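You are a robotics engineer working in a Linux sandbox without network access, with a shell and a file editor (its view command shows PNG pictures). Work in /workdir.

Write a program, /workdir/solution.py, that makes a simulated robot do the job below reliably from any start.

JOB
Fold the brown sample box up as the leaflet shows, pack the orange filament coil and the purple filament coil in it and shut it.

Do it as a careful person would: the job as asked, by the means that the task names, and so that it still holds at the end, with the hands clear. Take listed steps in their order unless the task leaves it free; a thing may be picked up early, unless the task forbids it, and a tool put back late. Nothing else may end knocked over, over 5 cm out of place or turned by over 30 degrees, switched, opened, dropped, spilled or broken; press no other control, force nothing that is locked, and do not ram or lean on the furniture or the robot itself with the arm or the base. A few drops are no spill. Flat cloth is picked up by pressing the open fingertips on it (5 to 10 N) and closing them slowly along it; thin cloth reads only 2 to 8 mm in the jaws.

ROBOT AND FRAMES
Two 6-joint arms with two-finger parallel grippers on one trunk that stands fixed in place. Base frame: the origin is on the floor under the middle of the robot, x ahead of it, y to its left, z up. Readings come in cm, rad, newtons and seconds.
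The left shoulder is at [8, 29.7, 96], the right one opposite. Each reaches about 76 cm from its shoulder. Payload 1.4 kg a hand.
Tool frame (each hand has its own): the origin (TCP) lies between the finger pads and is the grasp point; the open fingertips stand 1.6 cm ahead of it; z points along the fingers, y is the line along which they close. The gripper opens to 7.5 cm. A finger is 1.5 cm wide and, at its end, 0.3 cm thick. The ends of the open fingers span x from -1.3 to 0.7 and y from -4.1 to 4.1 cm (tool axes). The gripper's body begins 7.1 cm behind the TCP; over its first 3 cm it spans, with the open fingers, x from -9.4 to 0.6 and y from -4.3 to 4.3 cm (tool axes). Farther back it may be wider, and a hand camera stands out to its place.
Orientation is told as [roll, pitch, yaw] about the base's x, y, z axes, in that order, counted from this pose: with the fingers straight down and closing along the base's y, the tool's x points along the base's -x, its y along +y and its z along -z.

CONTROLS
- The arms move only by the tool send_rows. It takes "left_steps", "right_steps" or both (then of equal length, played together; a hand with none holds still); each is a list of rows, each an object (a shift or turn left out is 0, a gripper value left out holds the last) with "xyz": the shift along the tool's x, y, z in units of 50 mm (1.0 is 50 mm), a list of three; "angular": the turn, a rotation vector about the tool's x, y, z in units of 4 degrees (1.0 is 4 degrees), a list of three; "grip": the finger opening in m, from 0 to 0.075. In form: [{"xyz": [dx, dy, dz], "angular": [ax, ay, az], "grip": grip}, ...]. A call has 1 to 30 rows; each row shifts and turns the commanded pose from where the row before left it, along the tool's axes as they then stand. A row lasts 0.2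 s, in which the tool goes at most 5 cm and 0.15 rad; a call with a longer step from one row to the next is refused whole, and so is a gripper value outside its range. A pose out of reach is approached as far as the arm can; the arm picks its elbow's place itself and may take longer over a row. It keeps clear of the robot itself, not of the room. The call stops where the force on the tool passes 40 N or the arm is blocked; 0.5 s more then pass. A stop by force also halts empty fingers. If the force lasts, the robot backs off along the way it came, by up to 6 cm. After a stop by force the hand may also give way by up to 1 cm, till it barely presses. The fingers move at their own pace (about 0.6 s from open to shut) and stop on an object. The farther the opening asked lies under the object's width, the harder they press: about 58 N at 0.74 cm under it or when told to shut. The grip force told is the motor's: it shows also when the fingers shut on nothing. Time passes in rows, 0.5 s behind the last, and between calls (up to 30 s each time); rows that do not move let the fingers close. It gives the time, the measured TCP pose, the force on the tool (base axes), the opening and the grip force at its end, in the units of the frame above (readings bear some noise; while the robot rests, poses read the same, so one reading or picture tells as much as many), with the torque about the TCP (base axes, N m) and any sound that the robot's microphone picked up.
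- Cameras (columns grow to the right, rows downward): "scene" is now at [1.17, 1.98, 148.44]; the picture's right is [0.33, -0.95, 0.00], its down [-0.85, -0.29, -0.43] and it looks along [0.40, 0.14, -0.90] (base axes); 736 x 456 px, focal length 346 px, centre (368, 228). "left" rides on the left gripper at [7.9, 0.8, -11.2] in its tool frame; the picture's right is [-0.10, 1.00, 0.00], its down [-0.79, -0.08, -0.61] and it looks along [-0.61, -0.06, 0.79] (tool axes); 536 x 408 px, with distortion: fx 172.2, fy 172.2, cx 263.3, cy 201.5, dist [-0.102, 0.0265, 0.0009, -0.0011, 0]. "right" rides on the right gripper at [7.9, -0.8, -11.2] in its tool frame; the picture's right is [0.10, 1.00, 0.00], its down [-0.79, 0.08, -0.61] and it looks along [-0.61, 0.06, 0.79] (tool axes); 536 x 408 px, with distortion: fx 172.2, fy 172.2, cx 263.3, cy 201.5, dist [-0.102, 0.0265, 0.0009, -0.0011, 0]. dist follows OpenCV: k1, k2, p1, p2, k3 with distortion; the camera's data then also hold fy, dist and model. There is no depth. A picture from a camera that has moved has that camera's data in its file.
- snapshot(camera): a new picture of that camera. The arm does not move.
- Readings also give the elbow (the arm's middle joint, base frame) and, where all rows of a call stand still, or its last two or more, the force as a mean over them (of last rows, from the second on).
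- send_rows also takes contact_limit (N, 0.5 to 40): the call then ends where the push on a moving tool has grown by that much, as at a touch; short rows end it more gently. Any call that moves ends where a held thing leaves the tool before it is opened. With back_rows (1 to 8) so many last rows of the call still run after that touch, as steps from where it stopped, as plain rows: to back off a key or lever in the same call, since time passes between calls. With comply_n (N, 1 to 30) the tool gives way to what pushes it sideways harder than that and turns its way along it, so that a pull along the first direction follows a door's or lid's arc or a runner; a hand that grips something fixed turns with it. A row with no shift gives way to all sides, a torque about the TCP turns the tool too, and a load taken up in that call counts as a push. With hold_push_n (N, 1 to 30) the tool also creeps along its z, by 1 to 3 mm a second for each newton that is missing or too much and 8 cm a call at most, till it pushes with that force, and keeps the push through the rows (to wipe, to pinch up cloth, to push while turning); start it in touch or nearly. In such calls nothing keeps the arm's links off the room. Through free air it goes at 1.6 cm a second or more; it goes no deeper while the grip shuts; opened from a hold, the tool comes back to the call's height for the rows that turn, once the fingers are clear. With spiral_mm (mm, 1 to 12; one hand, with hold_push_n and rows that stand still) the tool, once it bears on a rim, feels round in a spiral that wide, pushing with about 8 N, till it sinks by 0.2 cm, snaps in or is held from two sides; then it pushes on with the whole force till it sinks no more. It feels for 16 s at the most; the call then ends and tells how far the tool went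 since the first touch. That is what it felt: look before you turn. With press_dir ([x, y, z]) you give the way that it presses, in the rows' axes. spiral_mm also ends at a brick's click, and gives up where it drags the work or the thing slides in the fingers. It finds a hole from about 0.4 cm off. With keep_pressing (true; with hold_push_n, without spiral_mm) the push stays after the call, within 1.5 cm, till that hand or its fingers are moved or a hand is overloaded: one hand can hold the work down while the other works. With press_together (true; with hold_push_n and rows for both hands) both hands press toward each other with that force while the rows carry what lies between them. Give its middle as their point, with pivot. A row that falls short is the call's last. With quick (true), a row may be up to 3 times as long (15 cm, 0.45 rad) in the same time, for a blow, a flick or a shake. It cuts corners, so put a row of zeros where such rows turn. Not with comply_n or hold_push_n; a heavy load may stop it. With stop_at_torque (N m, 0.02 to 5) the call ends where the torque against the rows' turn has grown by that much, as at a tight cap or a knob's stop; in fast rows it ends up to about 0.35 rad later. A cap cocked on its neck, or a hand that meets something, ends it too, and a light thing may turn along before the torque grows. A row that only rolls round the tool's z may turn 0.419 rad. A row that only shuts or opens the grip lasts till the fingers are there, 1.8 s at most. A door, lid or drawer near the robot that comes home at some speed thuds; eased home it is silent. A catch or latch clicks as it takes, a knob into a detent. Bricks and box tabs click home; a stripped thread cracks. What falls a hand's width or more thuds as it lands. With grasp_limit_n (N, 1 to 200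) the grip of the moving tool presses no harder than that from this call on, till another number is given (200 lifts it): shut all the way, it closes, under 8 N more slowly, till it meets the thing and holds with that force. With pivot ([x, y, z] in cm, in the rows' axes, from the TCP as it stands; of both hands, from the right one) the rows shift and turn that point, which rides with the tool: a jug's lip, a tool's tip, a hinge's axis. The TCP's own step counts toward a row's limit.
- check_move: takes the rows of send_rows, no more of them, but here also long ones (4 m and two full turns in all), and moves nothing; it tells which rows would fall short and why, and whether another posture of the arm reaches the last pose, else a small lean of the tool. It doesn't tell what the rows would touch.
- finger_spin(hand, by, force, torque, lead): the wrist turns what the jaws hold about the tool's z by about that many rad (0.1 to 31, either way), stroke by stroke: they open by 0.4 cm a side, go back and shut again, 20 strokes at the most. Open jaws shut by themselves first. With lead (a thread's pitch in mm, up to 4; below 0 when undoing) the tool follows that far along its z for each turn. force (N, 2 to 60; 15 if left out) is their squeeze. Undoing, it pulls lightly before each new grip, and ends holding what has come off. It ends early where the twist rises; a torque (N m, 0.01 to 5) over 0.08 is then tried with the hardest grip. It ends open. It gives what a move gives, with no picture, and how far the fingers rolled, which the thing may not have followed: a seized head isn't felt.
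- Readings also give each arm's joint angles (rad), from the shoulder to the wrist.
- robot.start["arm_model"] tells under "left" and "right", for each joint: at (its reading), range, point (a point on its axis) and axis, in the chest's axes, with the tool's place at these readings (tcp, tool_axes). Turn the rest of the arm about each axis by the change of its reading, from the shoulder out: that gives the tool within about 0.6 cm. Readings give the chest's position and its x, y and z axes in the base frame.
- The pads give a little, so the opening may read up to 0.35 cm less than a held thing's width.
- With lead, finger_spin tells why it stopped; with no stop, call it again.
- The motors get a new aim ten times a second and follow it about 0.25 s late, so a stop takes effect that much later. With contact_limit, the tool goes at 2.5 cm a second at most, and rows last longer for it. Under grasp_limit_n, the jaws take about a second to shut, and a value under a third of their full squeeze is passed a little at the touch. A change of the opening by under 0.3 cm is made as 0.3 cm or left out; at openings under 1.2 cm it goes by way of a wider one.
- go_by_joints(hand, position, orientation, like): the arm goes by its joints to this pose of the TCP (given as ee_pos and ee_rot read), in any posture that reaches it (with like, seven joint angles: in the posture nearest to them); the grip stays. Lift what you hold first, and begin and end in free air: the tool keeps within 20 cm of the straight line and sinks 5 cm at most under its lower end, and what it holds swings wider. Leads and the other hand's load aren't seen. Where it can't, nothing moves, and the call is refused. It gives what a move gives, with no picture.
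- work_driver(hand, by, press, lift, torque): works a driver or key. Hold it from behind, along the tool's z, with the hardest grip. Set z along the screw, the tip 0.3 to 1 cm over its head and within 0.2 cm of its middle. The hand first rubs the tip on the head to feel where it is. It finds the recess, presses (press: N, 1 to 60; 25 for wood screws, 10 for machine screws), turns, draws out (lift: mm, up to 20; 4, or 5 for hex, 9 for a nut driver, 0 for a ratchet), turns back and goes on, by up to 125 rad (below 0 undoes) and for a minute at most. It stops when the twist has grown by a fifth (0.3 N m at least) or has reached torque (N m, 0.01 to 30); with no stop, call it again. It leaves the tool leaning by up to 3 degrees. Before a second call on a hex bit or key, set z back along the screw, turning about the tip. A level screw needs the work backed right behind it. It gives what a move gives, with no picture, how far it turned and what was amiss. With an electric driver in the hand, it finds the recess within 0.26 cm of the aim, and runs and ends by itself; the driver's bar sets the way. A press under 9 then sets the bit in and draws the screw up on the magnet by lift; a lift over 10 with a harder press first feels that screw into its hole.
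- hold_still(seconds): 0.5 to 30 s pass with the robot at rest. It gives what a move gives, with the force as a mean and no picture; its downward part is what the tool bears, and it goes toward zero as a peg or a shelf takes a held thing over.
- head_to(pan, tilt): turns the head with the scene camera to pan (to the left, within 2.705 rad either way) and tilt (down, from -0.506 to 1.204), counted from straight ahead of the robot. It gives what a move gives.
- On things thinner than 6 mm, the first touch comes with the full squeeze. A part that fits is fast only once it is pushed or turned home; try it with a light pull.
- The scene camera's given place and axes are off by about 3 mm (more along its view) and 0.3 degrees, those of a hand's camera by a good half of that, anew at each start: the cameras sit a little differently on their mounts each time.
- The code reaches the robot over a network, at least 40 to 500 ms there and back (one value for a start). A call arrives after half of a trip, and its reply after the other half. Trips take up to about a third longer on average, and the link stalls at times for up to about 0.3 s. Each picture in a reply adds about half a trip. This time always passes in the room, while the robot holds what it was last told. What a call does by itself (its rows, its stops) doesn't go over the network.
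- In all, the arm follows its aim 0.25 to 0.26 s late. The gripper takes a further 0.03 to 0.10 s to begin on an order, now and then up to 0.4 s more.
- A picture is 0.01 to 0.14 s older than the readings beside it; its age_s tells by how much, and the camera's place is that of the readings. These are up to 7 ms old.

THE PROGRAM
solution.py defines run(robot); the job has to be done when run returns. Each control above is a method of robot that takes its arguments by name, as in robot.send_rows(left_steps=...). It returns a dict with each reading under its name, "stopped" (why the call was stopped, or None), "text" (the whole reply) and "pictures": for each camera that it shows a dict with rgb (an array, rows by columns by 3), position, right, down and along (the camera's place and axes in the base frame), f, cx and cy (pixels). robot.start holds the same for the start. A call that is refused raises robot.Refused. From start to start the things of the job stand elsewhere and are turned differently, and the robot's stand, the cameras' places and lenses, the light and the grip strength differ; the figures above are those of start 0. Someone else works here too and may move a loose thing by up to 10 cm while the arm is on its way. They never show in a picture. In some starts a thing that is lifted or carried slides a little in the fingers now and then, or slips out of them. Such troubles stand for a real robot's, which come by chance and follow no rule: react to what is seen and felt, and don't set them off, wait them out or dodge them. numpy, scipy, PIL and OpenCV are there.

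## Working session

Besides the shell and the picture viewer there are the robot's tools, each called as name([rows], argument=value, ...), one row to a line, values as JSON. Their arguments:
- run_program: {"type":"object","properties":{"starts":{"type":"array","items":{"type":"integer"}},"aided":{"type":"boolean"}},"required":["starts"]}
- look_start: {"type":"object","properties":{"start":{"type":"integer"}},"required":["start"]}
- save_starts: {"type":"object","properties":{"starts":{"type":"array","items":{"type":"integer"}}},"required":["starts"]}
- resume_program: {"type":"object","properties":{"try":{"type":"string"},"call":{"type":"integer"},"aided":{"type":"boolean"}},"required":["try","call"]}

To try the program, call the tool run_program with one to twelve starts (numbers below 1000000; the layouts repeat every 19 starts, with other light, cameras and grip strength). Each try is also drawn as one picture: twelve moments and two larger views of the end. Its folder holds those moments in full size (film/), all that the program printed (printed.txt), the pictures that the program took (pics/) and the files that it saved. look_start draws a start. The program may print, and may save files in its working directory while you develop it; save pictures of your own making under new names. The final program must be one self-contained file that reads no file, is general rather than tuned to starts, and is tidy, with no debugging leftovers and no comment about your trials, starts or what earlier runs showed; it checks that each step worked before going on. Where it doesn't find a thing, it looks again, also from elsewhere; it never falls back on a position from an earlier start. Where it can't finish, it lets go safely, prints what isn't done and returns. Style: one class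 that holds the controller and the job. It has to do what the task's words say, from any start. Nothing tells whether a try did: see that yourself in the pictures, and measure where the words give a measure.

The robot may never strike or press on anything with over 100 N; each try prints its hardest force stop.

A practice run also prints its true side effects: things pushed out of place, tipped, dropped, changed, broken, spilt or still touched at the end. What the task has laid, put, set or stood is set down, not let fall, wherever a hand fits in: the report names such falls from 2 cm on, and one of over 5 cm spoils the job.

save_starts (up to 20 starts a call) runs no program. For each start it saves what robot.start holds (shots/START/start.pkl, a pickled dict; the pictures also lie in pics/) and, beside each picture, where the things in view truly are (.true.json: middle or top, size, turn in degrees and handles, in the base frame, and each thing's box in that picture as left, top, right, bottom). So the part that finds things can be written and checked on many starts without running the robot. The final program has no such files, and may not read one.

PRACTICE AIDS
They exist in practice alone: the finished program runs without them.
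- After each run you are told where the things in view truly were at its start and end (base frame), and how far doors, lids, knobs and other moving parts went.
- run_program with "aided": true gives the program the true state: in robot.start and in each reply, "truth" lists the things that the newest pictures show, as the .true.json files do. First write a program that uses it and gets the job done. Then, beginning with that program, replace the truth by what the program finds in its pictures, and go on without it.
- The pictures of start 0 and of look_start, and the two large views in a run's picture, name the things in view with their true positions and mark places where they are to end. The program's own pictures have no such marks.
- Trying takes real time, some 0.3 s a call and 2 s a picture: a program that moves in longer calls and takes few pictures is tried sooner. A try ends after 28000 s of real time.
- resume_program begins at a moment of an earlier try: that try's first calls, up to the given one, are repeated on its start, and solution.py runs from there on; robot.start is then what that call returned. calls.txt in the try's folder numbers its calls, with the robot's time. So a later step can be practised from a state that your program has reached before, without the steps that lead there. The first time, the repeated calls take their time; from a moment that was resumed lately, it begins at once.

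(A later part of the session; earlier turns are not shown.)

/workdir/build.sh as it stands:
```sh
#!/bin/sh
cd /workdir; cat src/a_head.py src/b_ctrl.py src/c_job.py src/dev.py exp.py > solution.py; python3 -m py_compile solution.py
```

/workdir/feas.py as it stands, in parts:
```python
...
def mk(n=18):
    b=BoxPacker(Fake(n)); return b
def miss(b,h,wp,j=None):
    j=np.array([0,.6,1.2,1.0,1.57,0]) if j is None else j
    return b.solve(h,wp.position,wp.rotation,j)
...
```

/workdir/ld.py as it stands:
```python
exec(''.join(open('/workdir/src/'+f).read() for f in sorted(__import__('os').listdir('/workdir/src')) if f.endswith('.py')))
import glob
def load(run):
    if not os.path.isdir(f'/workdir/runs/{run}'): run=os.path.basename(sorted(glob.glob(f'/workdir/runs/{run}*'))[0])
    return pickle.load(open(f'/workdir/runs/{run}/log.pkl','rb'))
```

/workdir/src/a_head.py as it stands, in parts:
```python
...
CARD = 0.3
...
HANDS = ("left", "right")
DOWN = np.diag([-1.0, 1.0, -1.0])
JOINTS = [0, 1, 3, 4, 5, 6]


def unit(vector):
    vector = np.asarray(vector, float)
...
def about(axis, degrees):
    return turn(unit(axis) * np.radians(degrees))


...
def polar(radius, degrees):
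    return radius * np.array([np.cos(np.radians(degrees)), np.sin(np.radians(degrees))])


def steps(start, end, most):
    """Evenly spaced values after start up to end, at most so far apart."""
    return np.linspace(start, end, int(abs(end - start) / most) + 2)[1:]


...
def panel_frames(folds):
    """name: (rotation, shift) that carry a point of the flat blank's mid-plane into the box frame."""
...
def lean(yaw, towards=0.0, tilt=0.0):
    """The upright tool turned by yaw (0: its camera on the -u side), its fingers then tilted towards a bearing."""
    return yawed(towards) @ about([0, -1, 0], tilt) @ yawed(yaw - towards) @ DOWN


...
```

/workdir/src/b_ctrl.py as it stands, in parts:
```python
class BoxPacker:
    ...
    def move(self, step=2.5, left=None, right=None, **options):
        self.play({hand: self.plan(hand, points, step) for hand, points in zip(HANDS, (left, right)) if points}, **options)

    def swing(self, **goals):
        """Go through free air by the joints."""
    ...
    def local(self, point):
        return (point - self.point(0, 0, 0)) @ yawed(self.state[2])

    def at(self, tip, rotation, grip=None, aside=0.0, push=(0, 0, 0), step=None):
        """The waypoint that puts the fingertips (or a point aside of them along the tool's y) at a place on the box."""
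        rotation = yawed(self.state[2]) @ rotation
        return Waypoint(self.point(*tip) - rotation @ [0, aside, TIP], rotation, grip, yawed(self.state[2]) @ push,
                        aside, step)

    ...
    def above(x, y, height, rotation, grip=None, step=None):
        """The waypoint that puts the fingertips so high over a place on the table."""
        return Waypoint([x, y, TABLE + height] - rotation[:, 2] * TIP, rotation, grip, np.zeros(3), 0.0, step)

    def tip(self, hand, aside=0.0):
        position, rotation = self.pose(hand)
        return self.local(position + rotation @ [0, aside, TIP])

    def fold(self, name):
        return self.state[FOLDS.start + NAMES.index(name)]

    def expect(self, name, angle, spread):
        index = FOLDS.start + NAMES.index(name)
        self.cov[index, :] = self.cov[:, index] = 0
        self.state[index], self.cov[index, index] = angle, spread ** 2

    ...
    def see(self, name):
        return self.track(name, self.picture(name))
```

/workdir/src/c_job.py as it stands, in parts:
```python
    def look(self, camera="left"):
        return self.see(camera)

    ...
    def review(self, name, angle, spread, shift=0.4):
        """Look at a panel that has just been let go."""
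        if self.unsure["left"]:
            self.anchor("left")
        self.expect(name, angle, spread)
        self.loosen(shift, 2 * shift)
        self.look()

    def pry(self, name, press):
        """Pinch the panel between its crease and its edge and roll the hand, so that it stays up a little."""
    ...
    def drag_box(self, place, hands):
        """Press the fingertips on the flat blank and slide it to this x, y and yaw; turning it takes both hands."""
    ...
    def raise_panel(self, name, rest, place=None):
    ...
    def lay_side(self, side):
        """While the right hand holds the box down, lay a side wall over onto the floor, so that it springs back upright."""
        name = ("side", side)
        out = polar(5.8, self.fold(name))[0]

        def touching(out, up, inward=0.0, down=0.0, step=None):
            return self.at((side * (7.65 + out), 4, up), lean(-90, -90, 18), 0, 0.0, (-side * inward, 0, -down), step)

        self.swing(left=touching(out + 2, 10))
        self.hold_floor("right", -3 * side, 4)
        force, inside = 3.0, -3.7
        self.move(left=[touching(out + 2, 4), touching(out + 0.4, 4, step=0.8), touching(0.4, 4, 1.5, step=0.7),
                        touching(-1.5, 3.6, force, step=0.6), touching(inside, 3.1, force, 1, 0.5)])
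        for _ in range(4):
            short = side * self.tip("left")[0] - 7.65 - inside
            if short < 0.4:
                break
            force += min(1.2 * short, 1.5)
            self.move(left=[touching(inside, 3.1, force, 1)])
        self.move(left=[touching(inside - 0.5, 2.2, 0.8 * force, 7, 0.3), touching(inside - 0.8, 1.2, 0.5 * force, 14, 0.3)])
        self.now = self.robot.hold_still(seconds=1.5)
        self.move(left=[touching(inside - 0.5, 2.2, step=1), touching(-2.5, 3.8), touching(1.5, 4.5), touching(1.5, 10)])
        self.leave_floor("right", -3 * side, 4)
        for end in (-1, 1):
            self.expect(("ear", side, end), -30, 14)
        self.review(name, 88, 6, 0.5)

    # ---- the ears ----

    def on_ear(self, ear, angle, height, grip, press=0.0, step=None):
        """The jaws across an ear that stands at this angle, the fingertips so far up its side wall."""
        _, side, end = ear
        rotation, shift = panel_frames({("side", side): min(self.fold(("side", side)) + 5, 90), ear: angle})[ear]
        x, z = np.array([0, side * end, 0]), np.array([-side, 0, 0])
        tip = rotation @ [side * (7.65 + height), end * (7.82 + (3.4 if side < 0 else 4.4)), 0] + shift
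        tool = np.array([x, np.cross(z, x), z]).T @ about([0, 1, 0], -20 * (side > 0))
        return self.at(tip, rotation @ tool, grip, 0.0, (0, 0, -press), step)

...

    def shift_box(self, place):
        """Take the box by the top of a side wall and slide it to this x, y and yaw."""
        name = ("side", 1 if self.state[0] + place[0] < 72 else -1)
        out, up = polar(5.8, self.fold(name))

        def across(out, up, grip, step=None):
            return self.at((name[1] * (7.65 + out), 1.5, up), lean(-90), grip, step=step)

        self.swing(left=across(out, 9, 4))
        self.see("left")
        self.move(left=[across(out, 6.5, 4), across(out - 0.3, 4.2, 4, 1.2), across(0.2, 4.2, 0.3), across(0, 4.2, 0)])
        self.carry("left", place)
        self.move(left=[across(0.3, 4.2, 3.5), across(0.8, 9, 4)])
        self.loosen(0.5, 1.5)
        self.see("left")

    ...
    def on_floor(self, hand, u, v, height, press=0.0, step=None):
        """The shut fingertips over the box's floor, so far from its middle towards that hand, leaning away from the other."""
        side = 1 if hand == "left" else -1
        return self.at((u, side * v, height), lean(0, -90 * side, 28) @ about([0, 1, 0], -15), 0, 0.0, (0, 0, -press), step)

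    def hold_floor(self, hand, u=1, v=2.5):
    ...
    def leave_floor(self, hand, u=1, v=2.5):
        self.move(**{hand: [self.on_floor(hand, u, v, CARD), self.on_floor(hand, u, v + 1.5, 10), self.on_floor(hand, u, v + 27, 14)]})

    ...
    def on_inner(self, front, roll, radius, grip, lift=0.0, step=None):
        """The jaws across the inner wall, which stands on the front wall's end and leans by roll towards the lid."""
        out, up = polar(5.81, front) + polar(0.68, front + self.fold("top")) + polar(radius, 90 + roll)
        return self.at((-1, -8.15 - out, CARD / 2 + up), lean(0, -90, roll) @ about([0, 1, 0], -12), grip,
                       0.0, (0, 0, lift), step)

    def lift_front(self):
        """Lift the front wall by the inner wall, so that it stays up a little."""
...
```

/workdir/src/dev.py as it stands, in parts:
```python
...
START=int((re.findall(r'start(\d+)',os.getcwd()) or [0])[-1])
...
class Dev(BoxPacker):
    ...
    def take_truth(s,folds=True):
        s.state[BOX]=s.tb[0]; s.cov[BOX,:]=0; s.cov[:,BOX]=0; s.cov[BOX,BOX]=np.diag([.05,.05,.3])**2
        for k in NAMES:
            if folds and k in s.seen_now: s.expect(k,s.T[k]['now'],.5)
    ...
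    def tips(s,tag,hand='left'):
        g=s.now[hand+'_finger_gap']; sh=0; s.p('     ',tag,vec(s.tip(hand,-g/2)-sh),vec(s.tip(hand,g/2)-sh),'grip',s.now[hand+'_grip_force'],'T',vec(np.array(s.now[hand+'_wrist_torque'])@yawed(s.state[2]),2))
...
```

View /workdir/runs/046_start31/film.png

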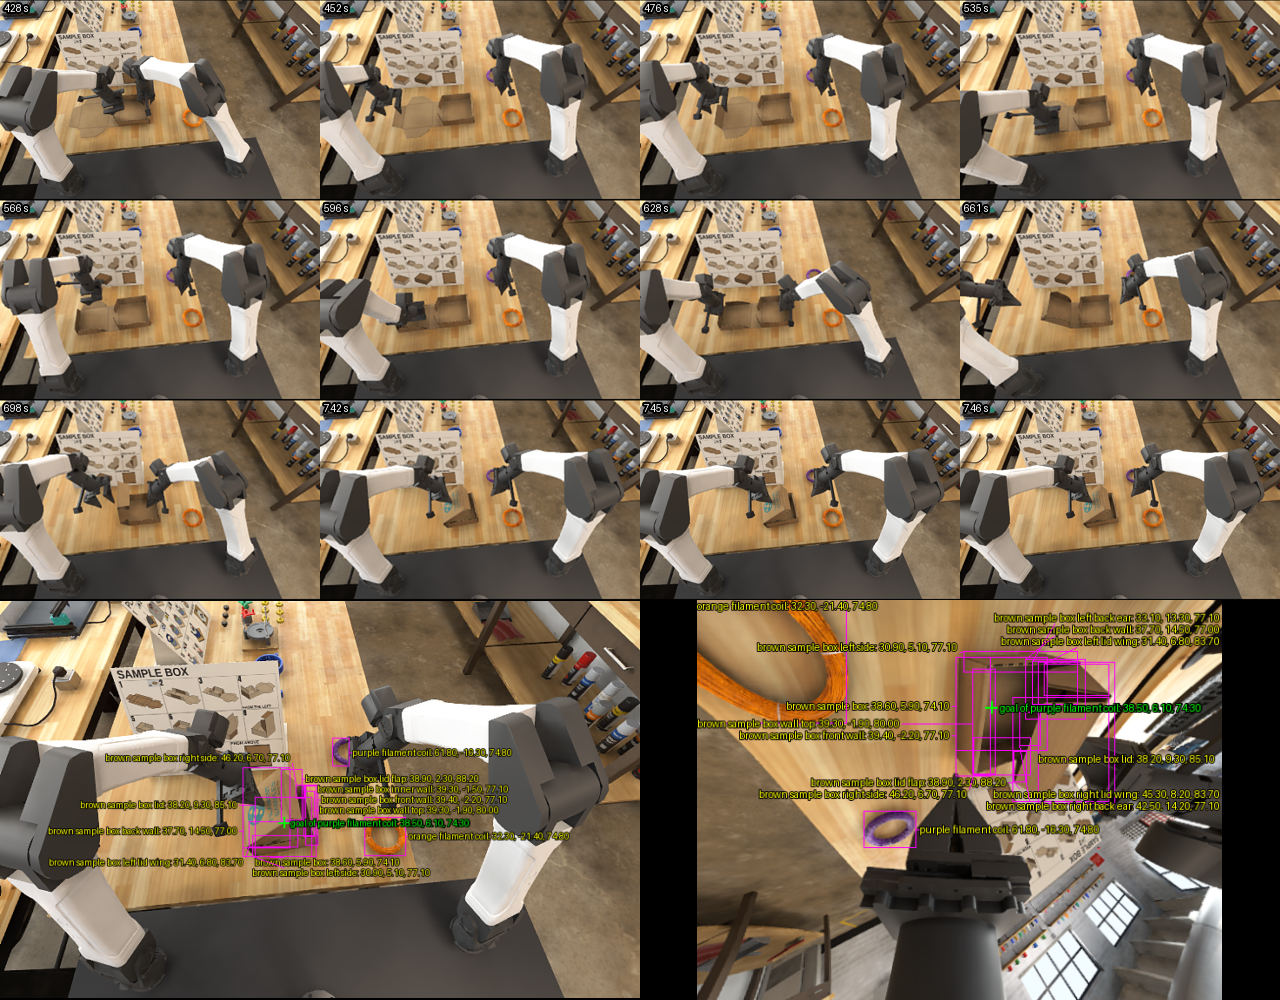

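```bash
cd /workdir && for r in runs/0[2-4]*; do f=$r/trace.txt; [ -f $f ] || continue; python3 - "$f" <<'E'
import re,sys
best=None
for l in open(sys.argv[1]):
    v={k:int(x) for k,x in re.findall(r'(front|top|inner|Sn|Sf|EnF|EfF)=(-?\d+)',l.split('TRUE')[-1])}
    if v.get('front',0)>=70 and 'inner' in v:
        s=v.get('top',0)+v['inner']
        if best is None or s>best[0]: best=(s,l.split()[0],v)
if best: print(sys.argv[1][5:-10],best)
E
done
```

```text
020_start12 (92, '2.7', {'front': 95, 'inner': 92, 'Sn': 79, 'EnF': 119, 'Sf': 79, 'EfF': 123})
020_start18 (84, '#132', {'front': 85, 'top': 3, 'inner': 81, 'Sn': 80, 'EnF': 88, 'Sf': 24})
021_start12 (103, '#163', {'front': 91, 'top': -14, 'inner': 117, 'Sn': 91, 'EnF': 130, 'Sf': 89, 'EfF': 122})
022_start31 (111, '#236', {'front': 71, 'inner': 111, 'Sn': 86, 'EnF': 87, 'Sf': 86, 'EfF': 105})
022_start69 (156, '1.39', {'front': 90, 'top': 30, 'inner': 126, 'Sn': 86, 'EnF': 90, 'Sf': 86, 'EfF': 90})
023_start16 (123, '#139', {'front': 90, 'top': 13, 'inner': 110, 'Sn': 82, 'EnF': 90, 'Sf': 82, 'EfF': 90})
023_start35 (114, '#143', {'front': 90, 'top': 10, 'inner': 104, 'Sn': 81, 'EnF': 91, 'Sf': 81, 'EfF': 91})
023_start54 (126, '#155', {'front': 90, 'top': 15, 'inner': 111, 'Sn': 83, 'EnF': 91, 'Sf': 83, 'EfF': 91})
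024_start16 (140, '#143', {'front': 90, 'top': 26, 'inner': 114, 'Sn': 85, 'EnF': 90, 'Sf': 85, 'EfF': 90})
024_start35 (180, '0.81', {'front': 90, 'top': 57, 'inner': 123, 'Sn': 88, 'EnF': 90, 'Sf': 87, 'EfF': 90})
024_start54 (179, '0.82', {'front': 90, 'top': 57, 'inner': 122, 'Sn': 88, 'EnF': 90, 'Sf': 87, 'EfF': 90})
025_start16 (88, '#140', {'front': 96, 'top': 11, 'inner': 77, 'Sn': 78, 'EnF': 123, 'Sf': 78, 'EfF': 126})
025_start35 (81, '#154', {'front': 92, 'top': 48, 'inner': 33, 'Sn': 72, 'EnF': 127, 'Sf': 73, 'EfF': 126})
025_start54 (180, '#144', {'front': 90, 'top': 25, 'inner': 155, 'Sn': 66, 'EnF': 107, 'Sf': 65, 'EfF': 107})
026_start16 (66, '#147', {'front': 90, 'inner': 66, 'Sn': 81, 'EnF': 90, 'Sf': 76, 'EfF': 90})
029_start12 (154, '#155', {'front': 88, 'top': 60, 'inner': 94, 'Sn': 87, 'EnF': 89, 'Sf': 88, 'EfF': 89})
030_start12 (180, '0.91', {'front': 90, 'top': 69, 'inner': 111, 'Sn': 88, 'EnF': 90, 'Sf': 88, 'EfF': 90})
031_start12 (180, '#149', {'front': 90, 'top': 68, 'inner': 112, 'Sn': 88, 'EnF': 90, 'Sf': 88, 'EfF': 90})
033_start12 (93, '#145', {'front': 93, 'top': 35, 'inner': 58, 'Sn': 82, 'EnF': 113, 'Sf': 82, 'EfF': 119})
033_start31 (111, '#160', {'front': 84, 'top': 40, 'inner': 71, 'Sn': 84, 'EnF': 89, 'Sf': 84, 'EfF': 89})
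033_start50 (180, '0.88', {'front': 90, 'top': 61, 'inner': 119, 'Sn': 88, 'EnF': 90, 'Sf': 88, 'EfF': 90})
035_start31 (96, '#154', {'front': 93, 'top': 25, 'inner': 71, 'Sn': 82, 'EnF': 108, 'Sf': 83, 'EfF': 113})
036_start31 (106, '#160', {'front': 91, 'top': 22, 'inner': 84, 'Sn': 85, 'EnF': 104, 'Sf': 86, 'EfF': 110})
038_start31 (101, '#165', {'front': 73, 'top': 57, 'inner': 44, 'Sn': 79, 'EnF': 108, 'Sf': 80, 'EfF': 101})
039_start31 (180, '#171', {'front': 90, 'top': 80, 'inner': 100, 'Sn': 91, 'EnF': 90, 'Sf': 91, 'EfF': 90})
045_start31 (180, '#228', {'front': 90, 'top': 81, 'inner': 99, 'Sn': 91, 'EnF': 90, 'Sf': 91, 'EfF': 90})
046_start31 (180, '#291', {'front': 90, 'top': 84, 'inner': 96, 'Sn': 89, 'EnF': 90, 'Sf': 89, 'EfF': 90})
```

```bash
cd /workdir && python3 tr.py 024_start35 136 170 t | cut -c1-150; echo ----; python3 tr.py 030_start12 140 175 t| cut -c1-150; echo ----; python3 tr.py 031_start12 144 185 t| cut -c1-150; echo; echo ----; python3 tr.py 033_start50 140 185 t| cut -c1-150
```

```text
#136 R(0,-18.9,2.3) d(-0.2,0.1,0.1) F(1,-1,2) g0.2
#137 R(0,-13.4,2.4) d(0,-0.4,0.3) F(1,-6,5) g0.2 front=31
#138 R(0,-11.5,3.9) d(0,0.1,0.8) F(2,-4,-0) g2.0 EnF=85 EfF=85 front=66
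#139 R(0,-9.1,5.9) d(0.1,0.4,0) F(0,-2,-3) g4.5 Sn=81 EnF=89 EfF=89 front=88
#140 R(0,-7.3,7.1) d(0.3,0.5,0.2) F(-1,-2,-4) g6.0 top=3 inner=40
#141 R(0,-7.0,7.6) d(0.2,0.1,-0.3) F(1,-1,4) g6.7 top=0 inner=36
#142 R(0,-6.4,7.0) d(0,0.1,-0.6) F(0,0,-2) g6.4 top=7 inner=53
#143 R(0,-6.0,6.3) d(-0.1,-0.2,-0.5) F(-4,-4,4) g6.1 top=10 inner=66
#144 R(0,-5.9,5.5) d(-0.1,-0.3,-0.8) F(-5,-5,3) g5.5 inner=91 front=91
#145 R(0,-6.1,4.9) d(-0.2,0.4,-1.0) F(-5,-6,5) g4.9 inner=105
#146 R(0,-6.2,4.0) d(-0.2,0.5,-0.5) F(-4,-6,11) g4.6 top=14 inner=109
#147 R(0,-6.5,3.1) d(-0.1,0.5,-0.1) F(3,0,23) g4.1 top=17 inner=112
#148 R(0,-6.8,2.4) d(-0.2,0.3,0.3) F(1,0,27) g3.5 Sn=84 top=21
#149 R(0,-7.2,1.7) d(0,0.5,1.2) F(2,1,22) g2.8 Sf=85 EfB=72 top=28 inner=116
#150 R(0,-7.8,1.3) d(0,0.7,1.8) F(1,0,16) g2.0 top=37
#151 R(0,-7.9,1.9) d(0.1,0.1,1.2) F(-1,1,6) g0.9 Sn=87 EfB=68 top=53 inner=124
0.81 52.4 top=57
#153 R(0,-7.5,2.3) d(0.2,0.5,1.4) F(-3,-2,0) g3.0 top=39 inner=102 front=87
#154 R(0,-7.5,9.0) d(-0.3,-0.1,-0.3) F(0,0,-2) g3.0 Sn=84 EnF=83 EfF=85 top=27 inner=72 front=53
#155 L(-2.0,4.0,10.0) d(0.2,-0.1,-0.1) F(0,-2,-2) g0.0 Sf=82
----
#141 R(0,-19.9,9.1) d(0.1,-0.1,-0.2) F(0,0,2) g0.3 front=26 top=32 inner=37 Sn=83 EnF=82 EnB=77 Sf=81 EfF=81 EfB=82 box(38.2,9.5,0.2)
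#142 R(0,-16.9,1.4) d(-0.4,-0.3,-0.1) F(1,-1,2) g0.3
#143 R(0,-7.3,6.7) d(-0.2,-0.1,-0.7) F(-1,-3,-4) g5.0 front=81 top=41 inner=44 Sn=80 EnF=88 EfF=87
#144 R(0,-7.2,5.9) d(-0.2,-0.1,-0.4) F(0,-2,-2) g3.7 front=85
#145 R(0,-7.1,5.2) d(-0.2,-0.1,-0.4) F(-1,-1,8) g3.7 front=88 top=36 inner=59 EnF=92 EfF=93
#146 R(0,-7.1,4.5) d(-0.2,-0.1,-0.1) F(-4,-3,13) g3.7 top=32 inner=69
#147 R(0,-7.1,3.7) d(-0.3,-0.1,0.5) F(-3,-2,17) g3.3 front=91 top=29 inner=81
#148 R(0,-7.2,3.3) d(-0.3,0.1,1.0) F(-2,-3,18) g2.8 top=34 inner=87 Sn=83
#149 R(0,-7.4,3.1) d(-0.2,0.3,1.2) F(-3,-4,17) g2.4 inner=94 Sf=84
#150 R(0,-7.6,2.8) d(-0.2,0.4,1.4) F(-4,-4,16) g1.9 top=41 inner=102
#151 R(0,-7.8,2.7) d(-0.1,0.5,1.4) F(-2,-4,16) g1.5 top=49 inner=109 Sn=86 EfF=90
#152 R(0,-7.9,2.4) d(-0.2,0.4,1.3) F(1,0,24) g1.4 top=53 Sf=87
0.91 16.9 top=69
#154 R(0,-7.5,2.3) d(-0.2,0.5,-0.6) F(1,2,-3) g3.0 top=62 inner=99
#155 R(0,-7.5,9.0) d(-0.6,0.3,-0.4) F(0,0,-2) g3.0 front=52 top=40 inner=64 Sn=83 EnF=83 EfF=84
#156 L(1.0,4.0,10.0) d(0.4,-0.1,0.1) F(0,-1,-2) g0.0
----
#144 R(0,-7.1,3.7) d(-0.4,-0.1,0.3) F(-4,-2,20) g3.3 front=90 top=29 inner=84 EnF=92 EfF=92
#145 R(0,-7.8,2.7) d(-0.2,0.6,1.5) F(-5,-5,14) g1.7 top=42 inner=109 Sn=86 Sf=86
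#146 R(0,-7.8,4.2) d(-0.2,0.3,0.3) F(0,0,3) g0.9 top=49 inner=122
#147 R(0,-8.0,4.2) d(-0.3,0.4,-0.1) F(-6,-6,13) g0.9 top=59
#148 R(0,-8.2,4.3) d(-0.2,0.8,-0.2) F(-6,-8,12) g1.1 top=67 inner=112
#149 R(-0.2,-8.7,4.2) d(0,1.3,-0.1) F(6,2,16) g1.2 MISS 1.1
#150 R(-0.3,-9.2,4.1) d(0.1,1.7,0) F(0,-5,14) g1.2 MISS 2.3
#151 R(0,-7.8,4.2) d(0,0.1,0.1) F(2,5,14) g0.8 top=58 inner=121
#152 R(0,-7.5,3.5) d(-0.1,0.2,0.1) F(-2,-1,-1) g3.0 top=54 inner=94 EnF=89 EfF=89
#153 R(0,-7.5,9.0) d(-0.7,-0.2,-1.0) F(0,0,-3) g3.0 front=52 top=40 inner=70 EnF=83 EfF=84

----
#140 L(1.0,2.5,0.3) d(-0.3,0.4,-0.3) F(-1,-1,23) g0.0
#141 R(-1.0,-14.1,4.1) d(0.1,0.1,-0.2) F(-1,-1,2) g0.2
#142 R(-1.0,-10.3,9.1) d(-0.2,0,-0.2) F(-6,-7,-6) g0.2 top=23 inner=29 Sf=77 EfF=79 front=56
#144 R(-1.0,-13.3,11.4) d(0.1,-0.1,0) F(0,0,-1) g4.5 top=28 inner=55 front=26
#145 see r 0.62 err(0.0,0.0,-0.1) front:21/26 Sf:82/77 EfF:74/79
#146 R(0.1,-20.0,8.9) d(0.2,-0.1,-0.4) F(1,-1,4) g0.2
#147 R(0,-16.9,1.4) d(-0.3,0.1,-0.2) F(0,0,2) g0.2
#148 R(0,-7.3,6.7) d(-0.2,-0.2,-0.9) F(0,-3,-4) g5.0 top=33 inner=62 Sn=79 EnF=88 EfF=90 front=80
#149 R(0,-7.1,5.8) d(-0.3,-0.1,-0.6) F(-1,-2,-2) g3.7 EfF=93 front=85
#150 R(0,-7.0,5.1) d(-0.3,0,-0.4) F(-3,-2,8) g3.7 top=28 inner=66 EnF=98 Sf=80 EfF=100 front=90
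#151 R(0,-7.0,4.4) d(-0.3,0,0.1) F(-3,-1,12) g3.7 top=25 inner=71
TEXT stopped in row 2 (right hand): the held thing left the tool; CMD=MEAS
#153 R(0,-7.1,3.6) d(-0.4,0.1,0.8) F(-4,-3,20) g3.2 top=20 inner=80
#154 R(0,-7.2,3.2) d(-0.3,0.2,1.3) F(-3,-4,22) g2.7 top=16 inner=91
TEXT stopped in row 4 (right hand): the held thing left the tool; CMD=MEAS
#156 R(0,-7.4,3.0) d(-0.3,0.1,1.0) F(-4,-4,19) g2.1 top=31 inner=107 Sn=84 EnF=90 Sf=84 EfF=90
#157 R(0,-7.6,2.8) d(-0.3,0.3,1.0) F(-5,-3,18) g1.8 top=41
#158 R(0,-7.8,2.7) d(-0.2,0.4,0.8) F(-4,-4,16) g1.2 top=54 inner=116 Sn=87 Sf=87
#159 R(0,-7.9,2.4) d(0.1,0.1,-1.1) F(-1,-1,17) g0.9 top=60 inner=119
0.88 11.5
#161 R(0,-7.5,2.3) d(-0.2,0.5,-0.5) F(-1,-1,-2) g3.0 top=49 inner=110
#162 R(0,-7.5,9.0) d(-0.6,0.4,-0.9) F(0,0,-2) g3.0 top=34 inner=73 Sn=83 EnF=83 Sf=82 EfF=84 front=52
#163 L(1.0,4.0,10.0) d(0,0.2,-0.3) F(0,-1,-2) g0.0
```

```bash
cd /workdir && cp src/c_job.py c_job_046.py && cp exp.py exp_046.py && cat feas.py | head -40; ls runs/046_start31/film | head -20
```

```text
exec(open('/workdir/ld.py').read())
class Fake:
    Refused=Exception
    def __init__(s,n=18): s.start=pickle.load(open(f'/workdir/shots/{n}/start.pkl','rb'))
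def mk(n=18):
    b=BoxPacker(Fake(n)); return b
def miss(b,h,wp,j=None):
    j=np.array([0,.6,1.2,1.0,1.57,0]) if j is None else j
    return b.solve(h,wp.position,wp.rotation,j)
if __name__=='__main__':
    b=mk(); print(b.arms['left'].limits.T, b.aim)
    for h in HANDS:
      for yaw in (-90,90):
        print(h,yaw,'max tilt toward -x with tips at w=3; rows y, cols x=26..50')
        for y in (-10,0,10,20,30,45):
            row=[]
            for x in range(26,52,4):
                b.state[:3]=x,y,0; best=-9; j=b.aim[h]
                for t in range(0,80,5):
                    j,m=miss(b,h,b.at((0,0,3),lean(yaw,180,t)),j)
                    if m<.3: best=t
                row.append(best)
            print(y,row)
00_428s.png
01_452s.png
02_476s.png
03_535s.png
04_566s.png
05_596s.png
06_628s.png
07_661s.png
08_698s.png
09_742s.png
10_745s.png
11_746s.png
```

```bash
cd /workdir && python3 - <<'E'
import cv2,glob,numpy as np
fs=['runs/046_start31/film/00_428s.png','runs/046_start31/film/08_698s.png','runs/046_start31/film/10_745s.png','runs/046_start31/film/07_661s.png']
ims=[cv2.imread(f) for f in fs]; print(ims[0].shape)
h,w=ims[0].shape[:2]
def crop(im,x,y,a=.13,b=.19): return cv2.resize(im[int((y-b)*h):int((y+b)*h),int((x-a)*w):int((x+a)*w)],(600,540),interpolation=cv2.INTER_CUBIC)
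out=np.vstack([np.hstack([crop(ims[0],.47,.42),crop(ims[1],.55,.5)]),np.hstack([crop(ims[2],.45,.45),crop(ims[3],.55,.45)])])
cv2.imwrite('v/fing.png',np.clip(out*1.5,0,255).astype(np.uint8))
E
```

```text
(400, 640, 3)
```

View /workdir/v/fing.png

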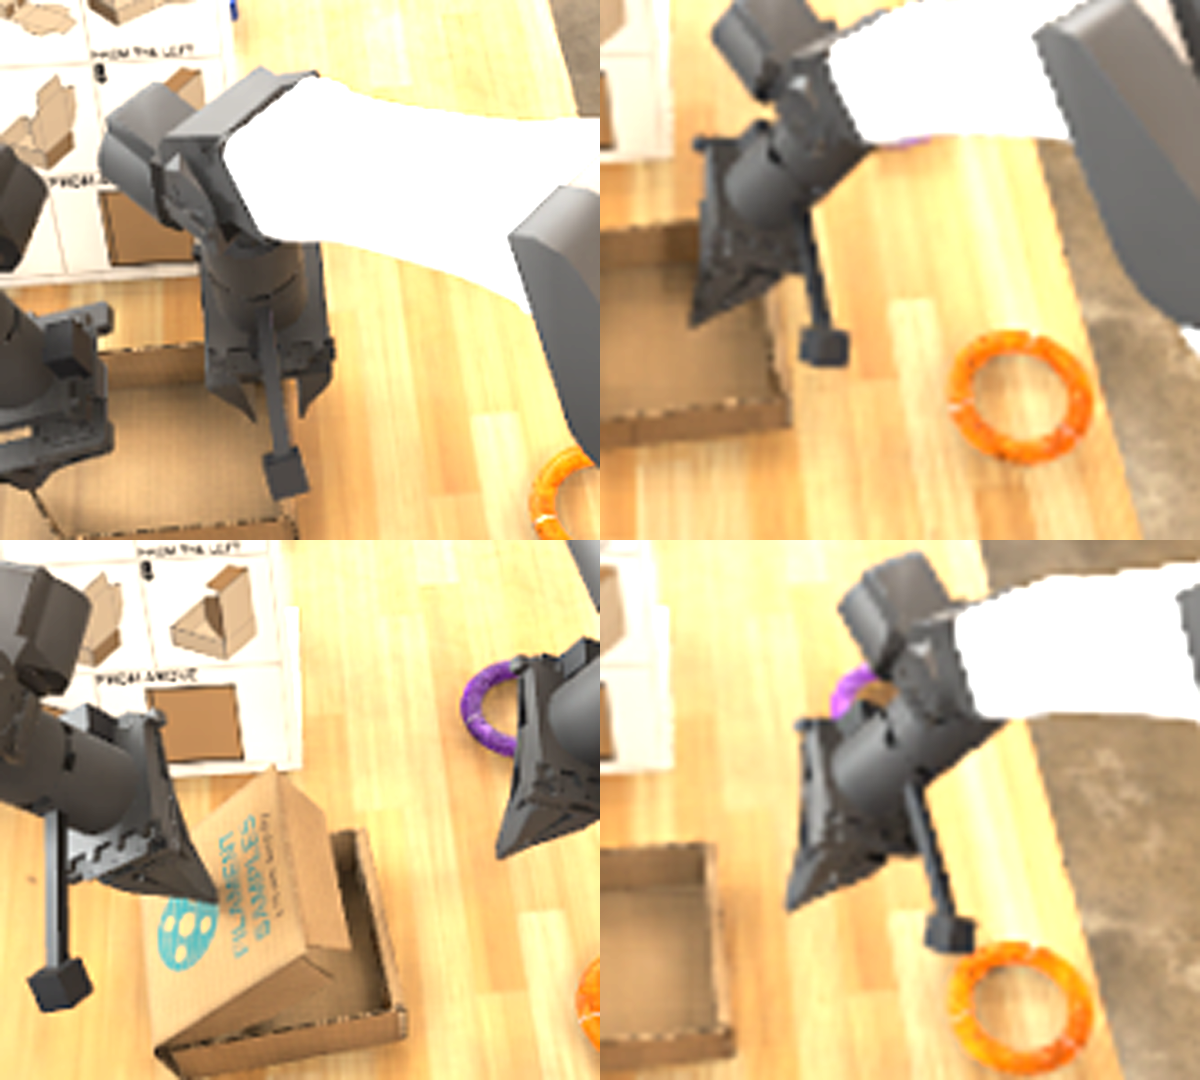

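```bash
cd /workdir && python3 - <<'E'
import re
s=open('src/c_job.py').read()
# mild lay_side
a=s.index("        force, inside = 3.0, -3.7"); b=s.index("    # ---- the ears ----")
s=s[:a]+'''        force, inside = 3.0, -3.7
        self.move(left=[touching(out + 2, 4), touching(out + 0.4, 4, step=0.8), touching(0.4, 4, 1.5, step=0.7),
                        touching(-1.5, 3.6, force, step=0.6), touching(inside, 3.1, force, 1, 0.5)])
        for _ in range(4):
            short = side * self.tip("left")[0] - 7.65 - inside
            if short < 0.3:
                break
            force += min(1.2 * short, 1.5)
            self.move(left=[touching(inside, 3.1, force, 1)])
        self.move(left=[touching(inside - 0.3, 2.7, force + 2.5, 5, 0.3)])
        self.now = self.robot.hold_still(seconds=1)
        self.move(left=[touching(inside, 3.3, step=1), touching(-2, 4.2), touching(1.5, 4.5), touching(1.5, 10)])
        self.leave_floor("right", -3 * side, 4)
        for end in (-1, 1):
            self.expect(("ear", side, end), -2, 4)
        self.review(name, 80, 5, 0.5)

'''+s[b:]
a=s.index("    def on_ear(self"); b=s.index("    def shift_box(self")
s=s[:a]+'''    def against(self, place, direction, rotation, force=0.0, step=None):
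        """The shut fingers just touch a panel at this place, and push it along the direction."""
        reach = (FINGERS @ rotation.T @ direction).max()
        return self.at(place - reach * direction, rotation, 0, 0.0, force * direction, step)

    def by_ear(self, ear, angle, height, force=0.0, step=None):
        _, side, end = ear
        rotation, shift = panel_frames({("side", side): self.fold(("side", side)), ear: angle})[ear]
        place = rotation @ [side * (7.65 + min(height, 4.3)), end * 11.6, -CARD / 2] + shift + [0, 0, max(height - 4.3, 0)]
        tool = lean(30 * end * (side > 0), -90 * end, 12 if end > 0 else 20) @ about([0, 1, 0], -12)
        return self.against(place, rotation[:, 2], tool, force, step)

    def fold_ear(self, hand, ear, angle):
        """While the other hand holds the box, push an ear round towards its side wall, so that it springs back square."""
        start = self.fold(ear) - 22
        self.move(**{hand: [self.by_ear(ear, start, 9), self.by_ear(ear, start, 4.3, step=1.2)]
                     + [self.by_ear(ear, a, 4.3, 1, 99) for a in np.r_[steps(start, angle - 20, 10), steps(angle - 20, angle, 5)]]})
        self.now = self.robot.hold_still(seconds=1)
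        self.tips('ear', hand)
        self.move(**{hand: [self.by_ear(ear, a, 4.3, 0, 99) for a in steps(angle, 72, 14)] + [self.by_ear(ear, 72, 9)]})
        self.expect(ear, 0.6 * angle - 6, 6)
        self.expect(("side", ear[1]), self.fold(("side", ear[1])), 2)

'''+s[b:]
open('src/c_job.py','w').write(s)
h=open('src/a_head.py').read()
if 'FINGERS' not in h:
    h=h.replace('JOINTS = [0, 1, 3, 4, 5, 6]\n','''JOINTS = [0, 1, 3, 4, 5, 6]
FINGERS = np.array([(x, side * (0.3 + 0.28 * back), -back)  # corners of the shut fingers' end, from their tips
                    for back in (0, 1.3) for x in (0.7, -0.8 - 0.6 * back) for side in (-1, 1)])
''')
    open('src/a_head.py','w').write(h)
E
cat > exp.py <<'E'
EDGE={0:21,2:30,5:30,8:30,10:30,17:30,9:25,13:35,14:35,15:35}
def calib(d):
    for k in range(2):
        d.swing(left=d.at((-3,12+3*k,10-4*k),lean(-10-40*k,-30,15+20*k),0)); d.see('left')
def clicked(s): return any('click' in str(e['reply'].get('heard','')) for e in s.log)
def strad(s,outer,inner,U=0,push=(0,0),grip=None,step=0.5,pitch=-10):
    span=np.subtract(inner,outer); gap=np.hypot(*span)
    R=lean(0,90,np.degrees(np.arctan2(span[1],span[0])))@about([0,1,0],pitch)
    return s.at((U,*outer),R,gap if grip is None else grip,-gap/2,(0,*push),step)._replace(aside=0.0)
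def inner_point(front,top,total,r=4.0):
    return np.array([-8.15,.15])+polar(5.81,180-front)+polar(.68,180-front-top)+polar(r,180-front-total)+polar(.15,270-front-total)
def fold_in(s,U):
    f0,i0=s.fold('front'),s.fold('inner')
    span=polar(5.8,58)
    def up(front,off=0.0,force=0,step=0.6):
        p=inner_point(front,0,i0+4)+[-off,0]
        p[1]=max(p[1],6.2)
        return strad(s,p-span,p,U,(force,0),step=step)
    p=up(f0,3); s.swing(right=p._replace(position=p.position+[0,0,6]))
    s.move(right=[up(f0,3,step=2),up(f0,0,step=1)]+[up(a,0,2,99) for a in steps(f0,88,4)])
    path=[]
    for T,t,wo,down in ((55,8,4.5,0),(70,10,4.4,2),(90,10,4.2,4),(110,12,3.8,6),(125,17,3.5,11),(140,25,3.2,15),(160,45,2.9,14),(176,58,2.6,10)):
        s.move(right=[strad(s,(-8.3,wo),inner_point(90,t,T),U,(2*(T<100),-down),step=0.4)],sliding=True)
def pinch(s,U,w,N,push,tilt=0,n=3,step=.3):
    gap=1+4*np.sin(np.radians(abs(tilt)))
    o=np.array([-7.32,w])-polar(gap,-tilt)
    p=strad(s,o,(-7.32,w),U,push,0,step)
    s.move(right=[p]*n,sliding=True,grasp_limit_n=N)
def V1(s,U):
    s.p('V1'); pinch(s,U,2.6,8,(0,-4),5); pinch(s,U,1.5,8,(0,-16),5); pinch(s,U,0.6,8,(0,-19),5)
def V4(s,U):
    s.p('V4')
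    for w,out,down in ((4,3,0),(3,8,8),(2,9,12),(0.8,9,14)):
        s.move(right=[strad(s,(-8.9,w),(-7.32,w),U,(-out,-down),step=.3)],sliding=True,grasp_limit_n=200)
def V2(s,U):
    s.p('V2'); pinch(s,U,1.2,8,(0,-5))
    s.move(left=[s.on_floor('left',1,2.5,CARD),s.on_floor('left',1,4,10)])
    R=lean(45,-45,48)
    def top(h,press=0,step=None): return s.at((-4.6,-8.4,5.7+h),R,0,0,(0,0,-press),step)
    s.swing(left=s.at((-7,-4,10),R,0))
    s.move(left=[top(2.5),top(0.3,step=.7)])
    for f in (8,14,19): s.move(left=[top(0,f)],sliding=True)
    s.move(left=[top(0),top(3),s.at((-7,-2,11),R,0)],sliding=True)
def V7(s,U):
    s.p('V7')
    s.move(right=[strad(s,(-8.3,3),(-6.3,3),U,step=1)],sliding=True,grasp_limit_n=200)
    s.move(right=[strad(s,(-8.3,4),(-5.4,5.0),U,step=.6),strad(s,(-8.3,4.2),(-6.4,6.1),U,step=.6)],sliding=True)
    s.move(right=[strad(s,(-8.3,3.9),(-6.5,5.7),U,(0,-12),step=.6)],sliding=True)
    R=lean(0,-90,40)@about([0,1,0],-15)
    def low(v,w,push=(0,0),step=None): return s.at((-4,v,w),R,0,0,(0,*push),step)
    s.move(left=[s.on_floor('left',1,2.5,CARD),s.on_floor('left',1,2.5,3),low(-1,4)])
    s.move(left=[low(-4.5,3.6,step=.8),low(-6,2.6,(-3,-2),.5)],sliding=True)
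    s.move(left=[low(-7,2.2,(-7,-4),.4)],right=[strad(s,(-8.3,3.9),(-6.5,5.7),U,(4,-17),step=.6)],sliding=True)
    s.move(left=[low(-7.1,1.2,(-10,-8),.4)],sliding=True)
    s.move(left=[low(-3,2.5),low(0,10)],sliding=True)
def experiment(d):
    s=d
    X=max(38,EDGE.get(START%19,0)+8.5)
    d.use_truth=True
    d.take_truth(); d.swing(right=d.above(28,-35,20,lean(0),0)); calib(d)
    d.swing(left=d.at((0,16,14),lean(0),0))
    for k in range(2):
        d.swing(right=d.at((-3,-22-3*k,14-3*k),lean(30+30*k,60,30+10*k),7.5)); d.see('right')
    for k in range(3):
        if abs(d.state[2])<3 and np.hypot(d.state[0]-X,d.state[1]-16)<1.5: break
        d.drag_box(np.array([X,16,0]),HANDS); d.take_truth()
    d.swing(right=d.above(32,-25,14,lean(0),0))
    d.raise_panel('inner',26)
    if d.fold('inner')<29: d.pry('inner',17)
    for side in (-1,1):
        d.raise_panel(('side',side),62)
        for k in range(2):
            if d.fold(('side',side))<77: d.lay_side(side)
    d.p('SIDES',d.n)
    d.swing(left=d.at((3,12,11),lean(0,-90,12),0)); d.hold_floor('right',-1,4)
    for side in (1,-1): d.fold_ear('left',('ear',side,1),163)
    d.leave_floor('right',-1,4); d.look()
    d.shift_box((X,9,0))
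    d.hold_floor('left',1,4); d.swing(right=d.at((3,-13,11),lean(0,90,20),0)); d.look('right')
    for side in (1,-1): d.fold_ear('right',('ear',side,-1),152)
    d.swing(right=d.on_inner(0,d.fold('inner')-90,10,4.5)); d.look('right')
    d.p('EARS',d.n)
    d.lift_front()
    d.expect('front',27,6); d.expect('inner',d.fold('inner'),5); d.look('right')
    d.p('LIFTED',d.n)
    U,order={31:(3.5,(V2,V7)),16:(0,(V1,V4,V7)),12:(3.5,(V7,V2)),18:(0,(V4,V1,V2))}[START]
    fold_in(d,U)
    pinch(d,U,2.6,30,(0,-8))
    d.p('PINCHED',d.n)
    for V in order:
        if clicked(d): break
        try: V(d,U)
        except Halted: d.p('halted')
    d.p('CLICKED',clicked(d))
E
./build.sh && python3 - <<'E'
exec(open('/workdir/feas.py').read().split("if __name__")[0])
b=mk(); 
b.expect(('side',1),80,1); b.expect(('side',-1),80,1)
for hand,end,place in (('left',1,(38,16,0)),('right',-1,(38,9,0)),('right',-1,(43,9,0))):
  b.state[:3]=place
  for side in (1,-1):
    j=None; out=[]
    for a in range(-20,170,20):
        j,m=miss(b,hand,b.by_ear(('ear',side,end),a,4.3),j); out.append(round(m,1))
    print(hand,place,side,out, b.local(b.by_ear(('ear',side,end),160,4.3).position).round(1))
b.state[:3]=38,9,0
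for a in (-60,-50,-30,0): print(a,miss(b,'right',b.on_inner(0,a,3.6,4.5))[1])
print(miss(b,'left',b.at((-4.6,-8.4,5.7),lean(45,-45,48),0))[1])
E
```

```text
left (38, 16, 0) 1 [np.float64(0.0), np.float64(0.0), np.float64(0.0), np.float64(0.0), np.float64(0.0), np.float64(0.0), np.float64(0.0), np.float64(0.0), np.float64(0.0), np.float64(0.0)] [5.8 4.8 6.4]
left (38, 16, 0) -1 [np.float64(0.0), np.float64(0.0), np.float64(0.0), np.float64(0.0), np.float64(0.0), np.float64(0.0), np.float64(0.0), np.float64(0.0), np.float64(0.0), np.float64(0.0)] [-6.6  4.9  6.3]
right (38, 9, 0) 1 [np.float64(0.0), np.float64(0.0), np.float64(0.0), np.float64(0.0), np.float64(0.0), np.float64(0.0), np.float64(0.0), np.float64(0.0), np.float64(0.0), np.float64(0.0)] [ 5.9 -5.   6.3]
right (38, 9, 0) -1 [np.float64(0.0), np.float64(0.0), np.float64(0.0), np.float64(0.0), np.float64(0.0), np.float64(0.0), np.float64(0.0), np.float64(0.0), np.float64(0.0), np.float64(0.0)] [-6.6 -5.1  6.2]
right (43, 9, 0) 1 [np.float64(0.0), np.float64(0.0), np.float64(0.0), np.float64(0.0), np.float64(0.0), np.float64(0.0), np.float64(0.0), np.float64(0.0), np.float64(0.0), np.float64(0.0)] [ 5.9 -5.   6.3]
right (43, 9, 0) -1 [np.float64(0.0), np.float64(0.0), np.float64(0.0), np.float64(0.0), np.float64(0.0), np.float64(0.0), np.float64(0.0), np.float64(0.0), np.float64(0.0), np.float64(0.0)] [-6.6 -5.1  6.2]
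-60 0.0006973788420067634
-50 0.005657483661539885
-30 0.0002508046572336934
0 0.00020016652489581195
0.0003320713950428768
```

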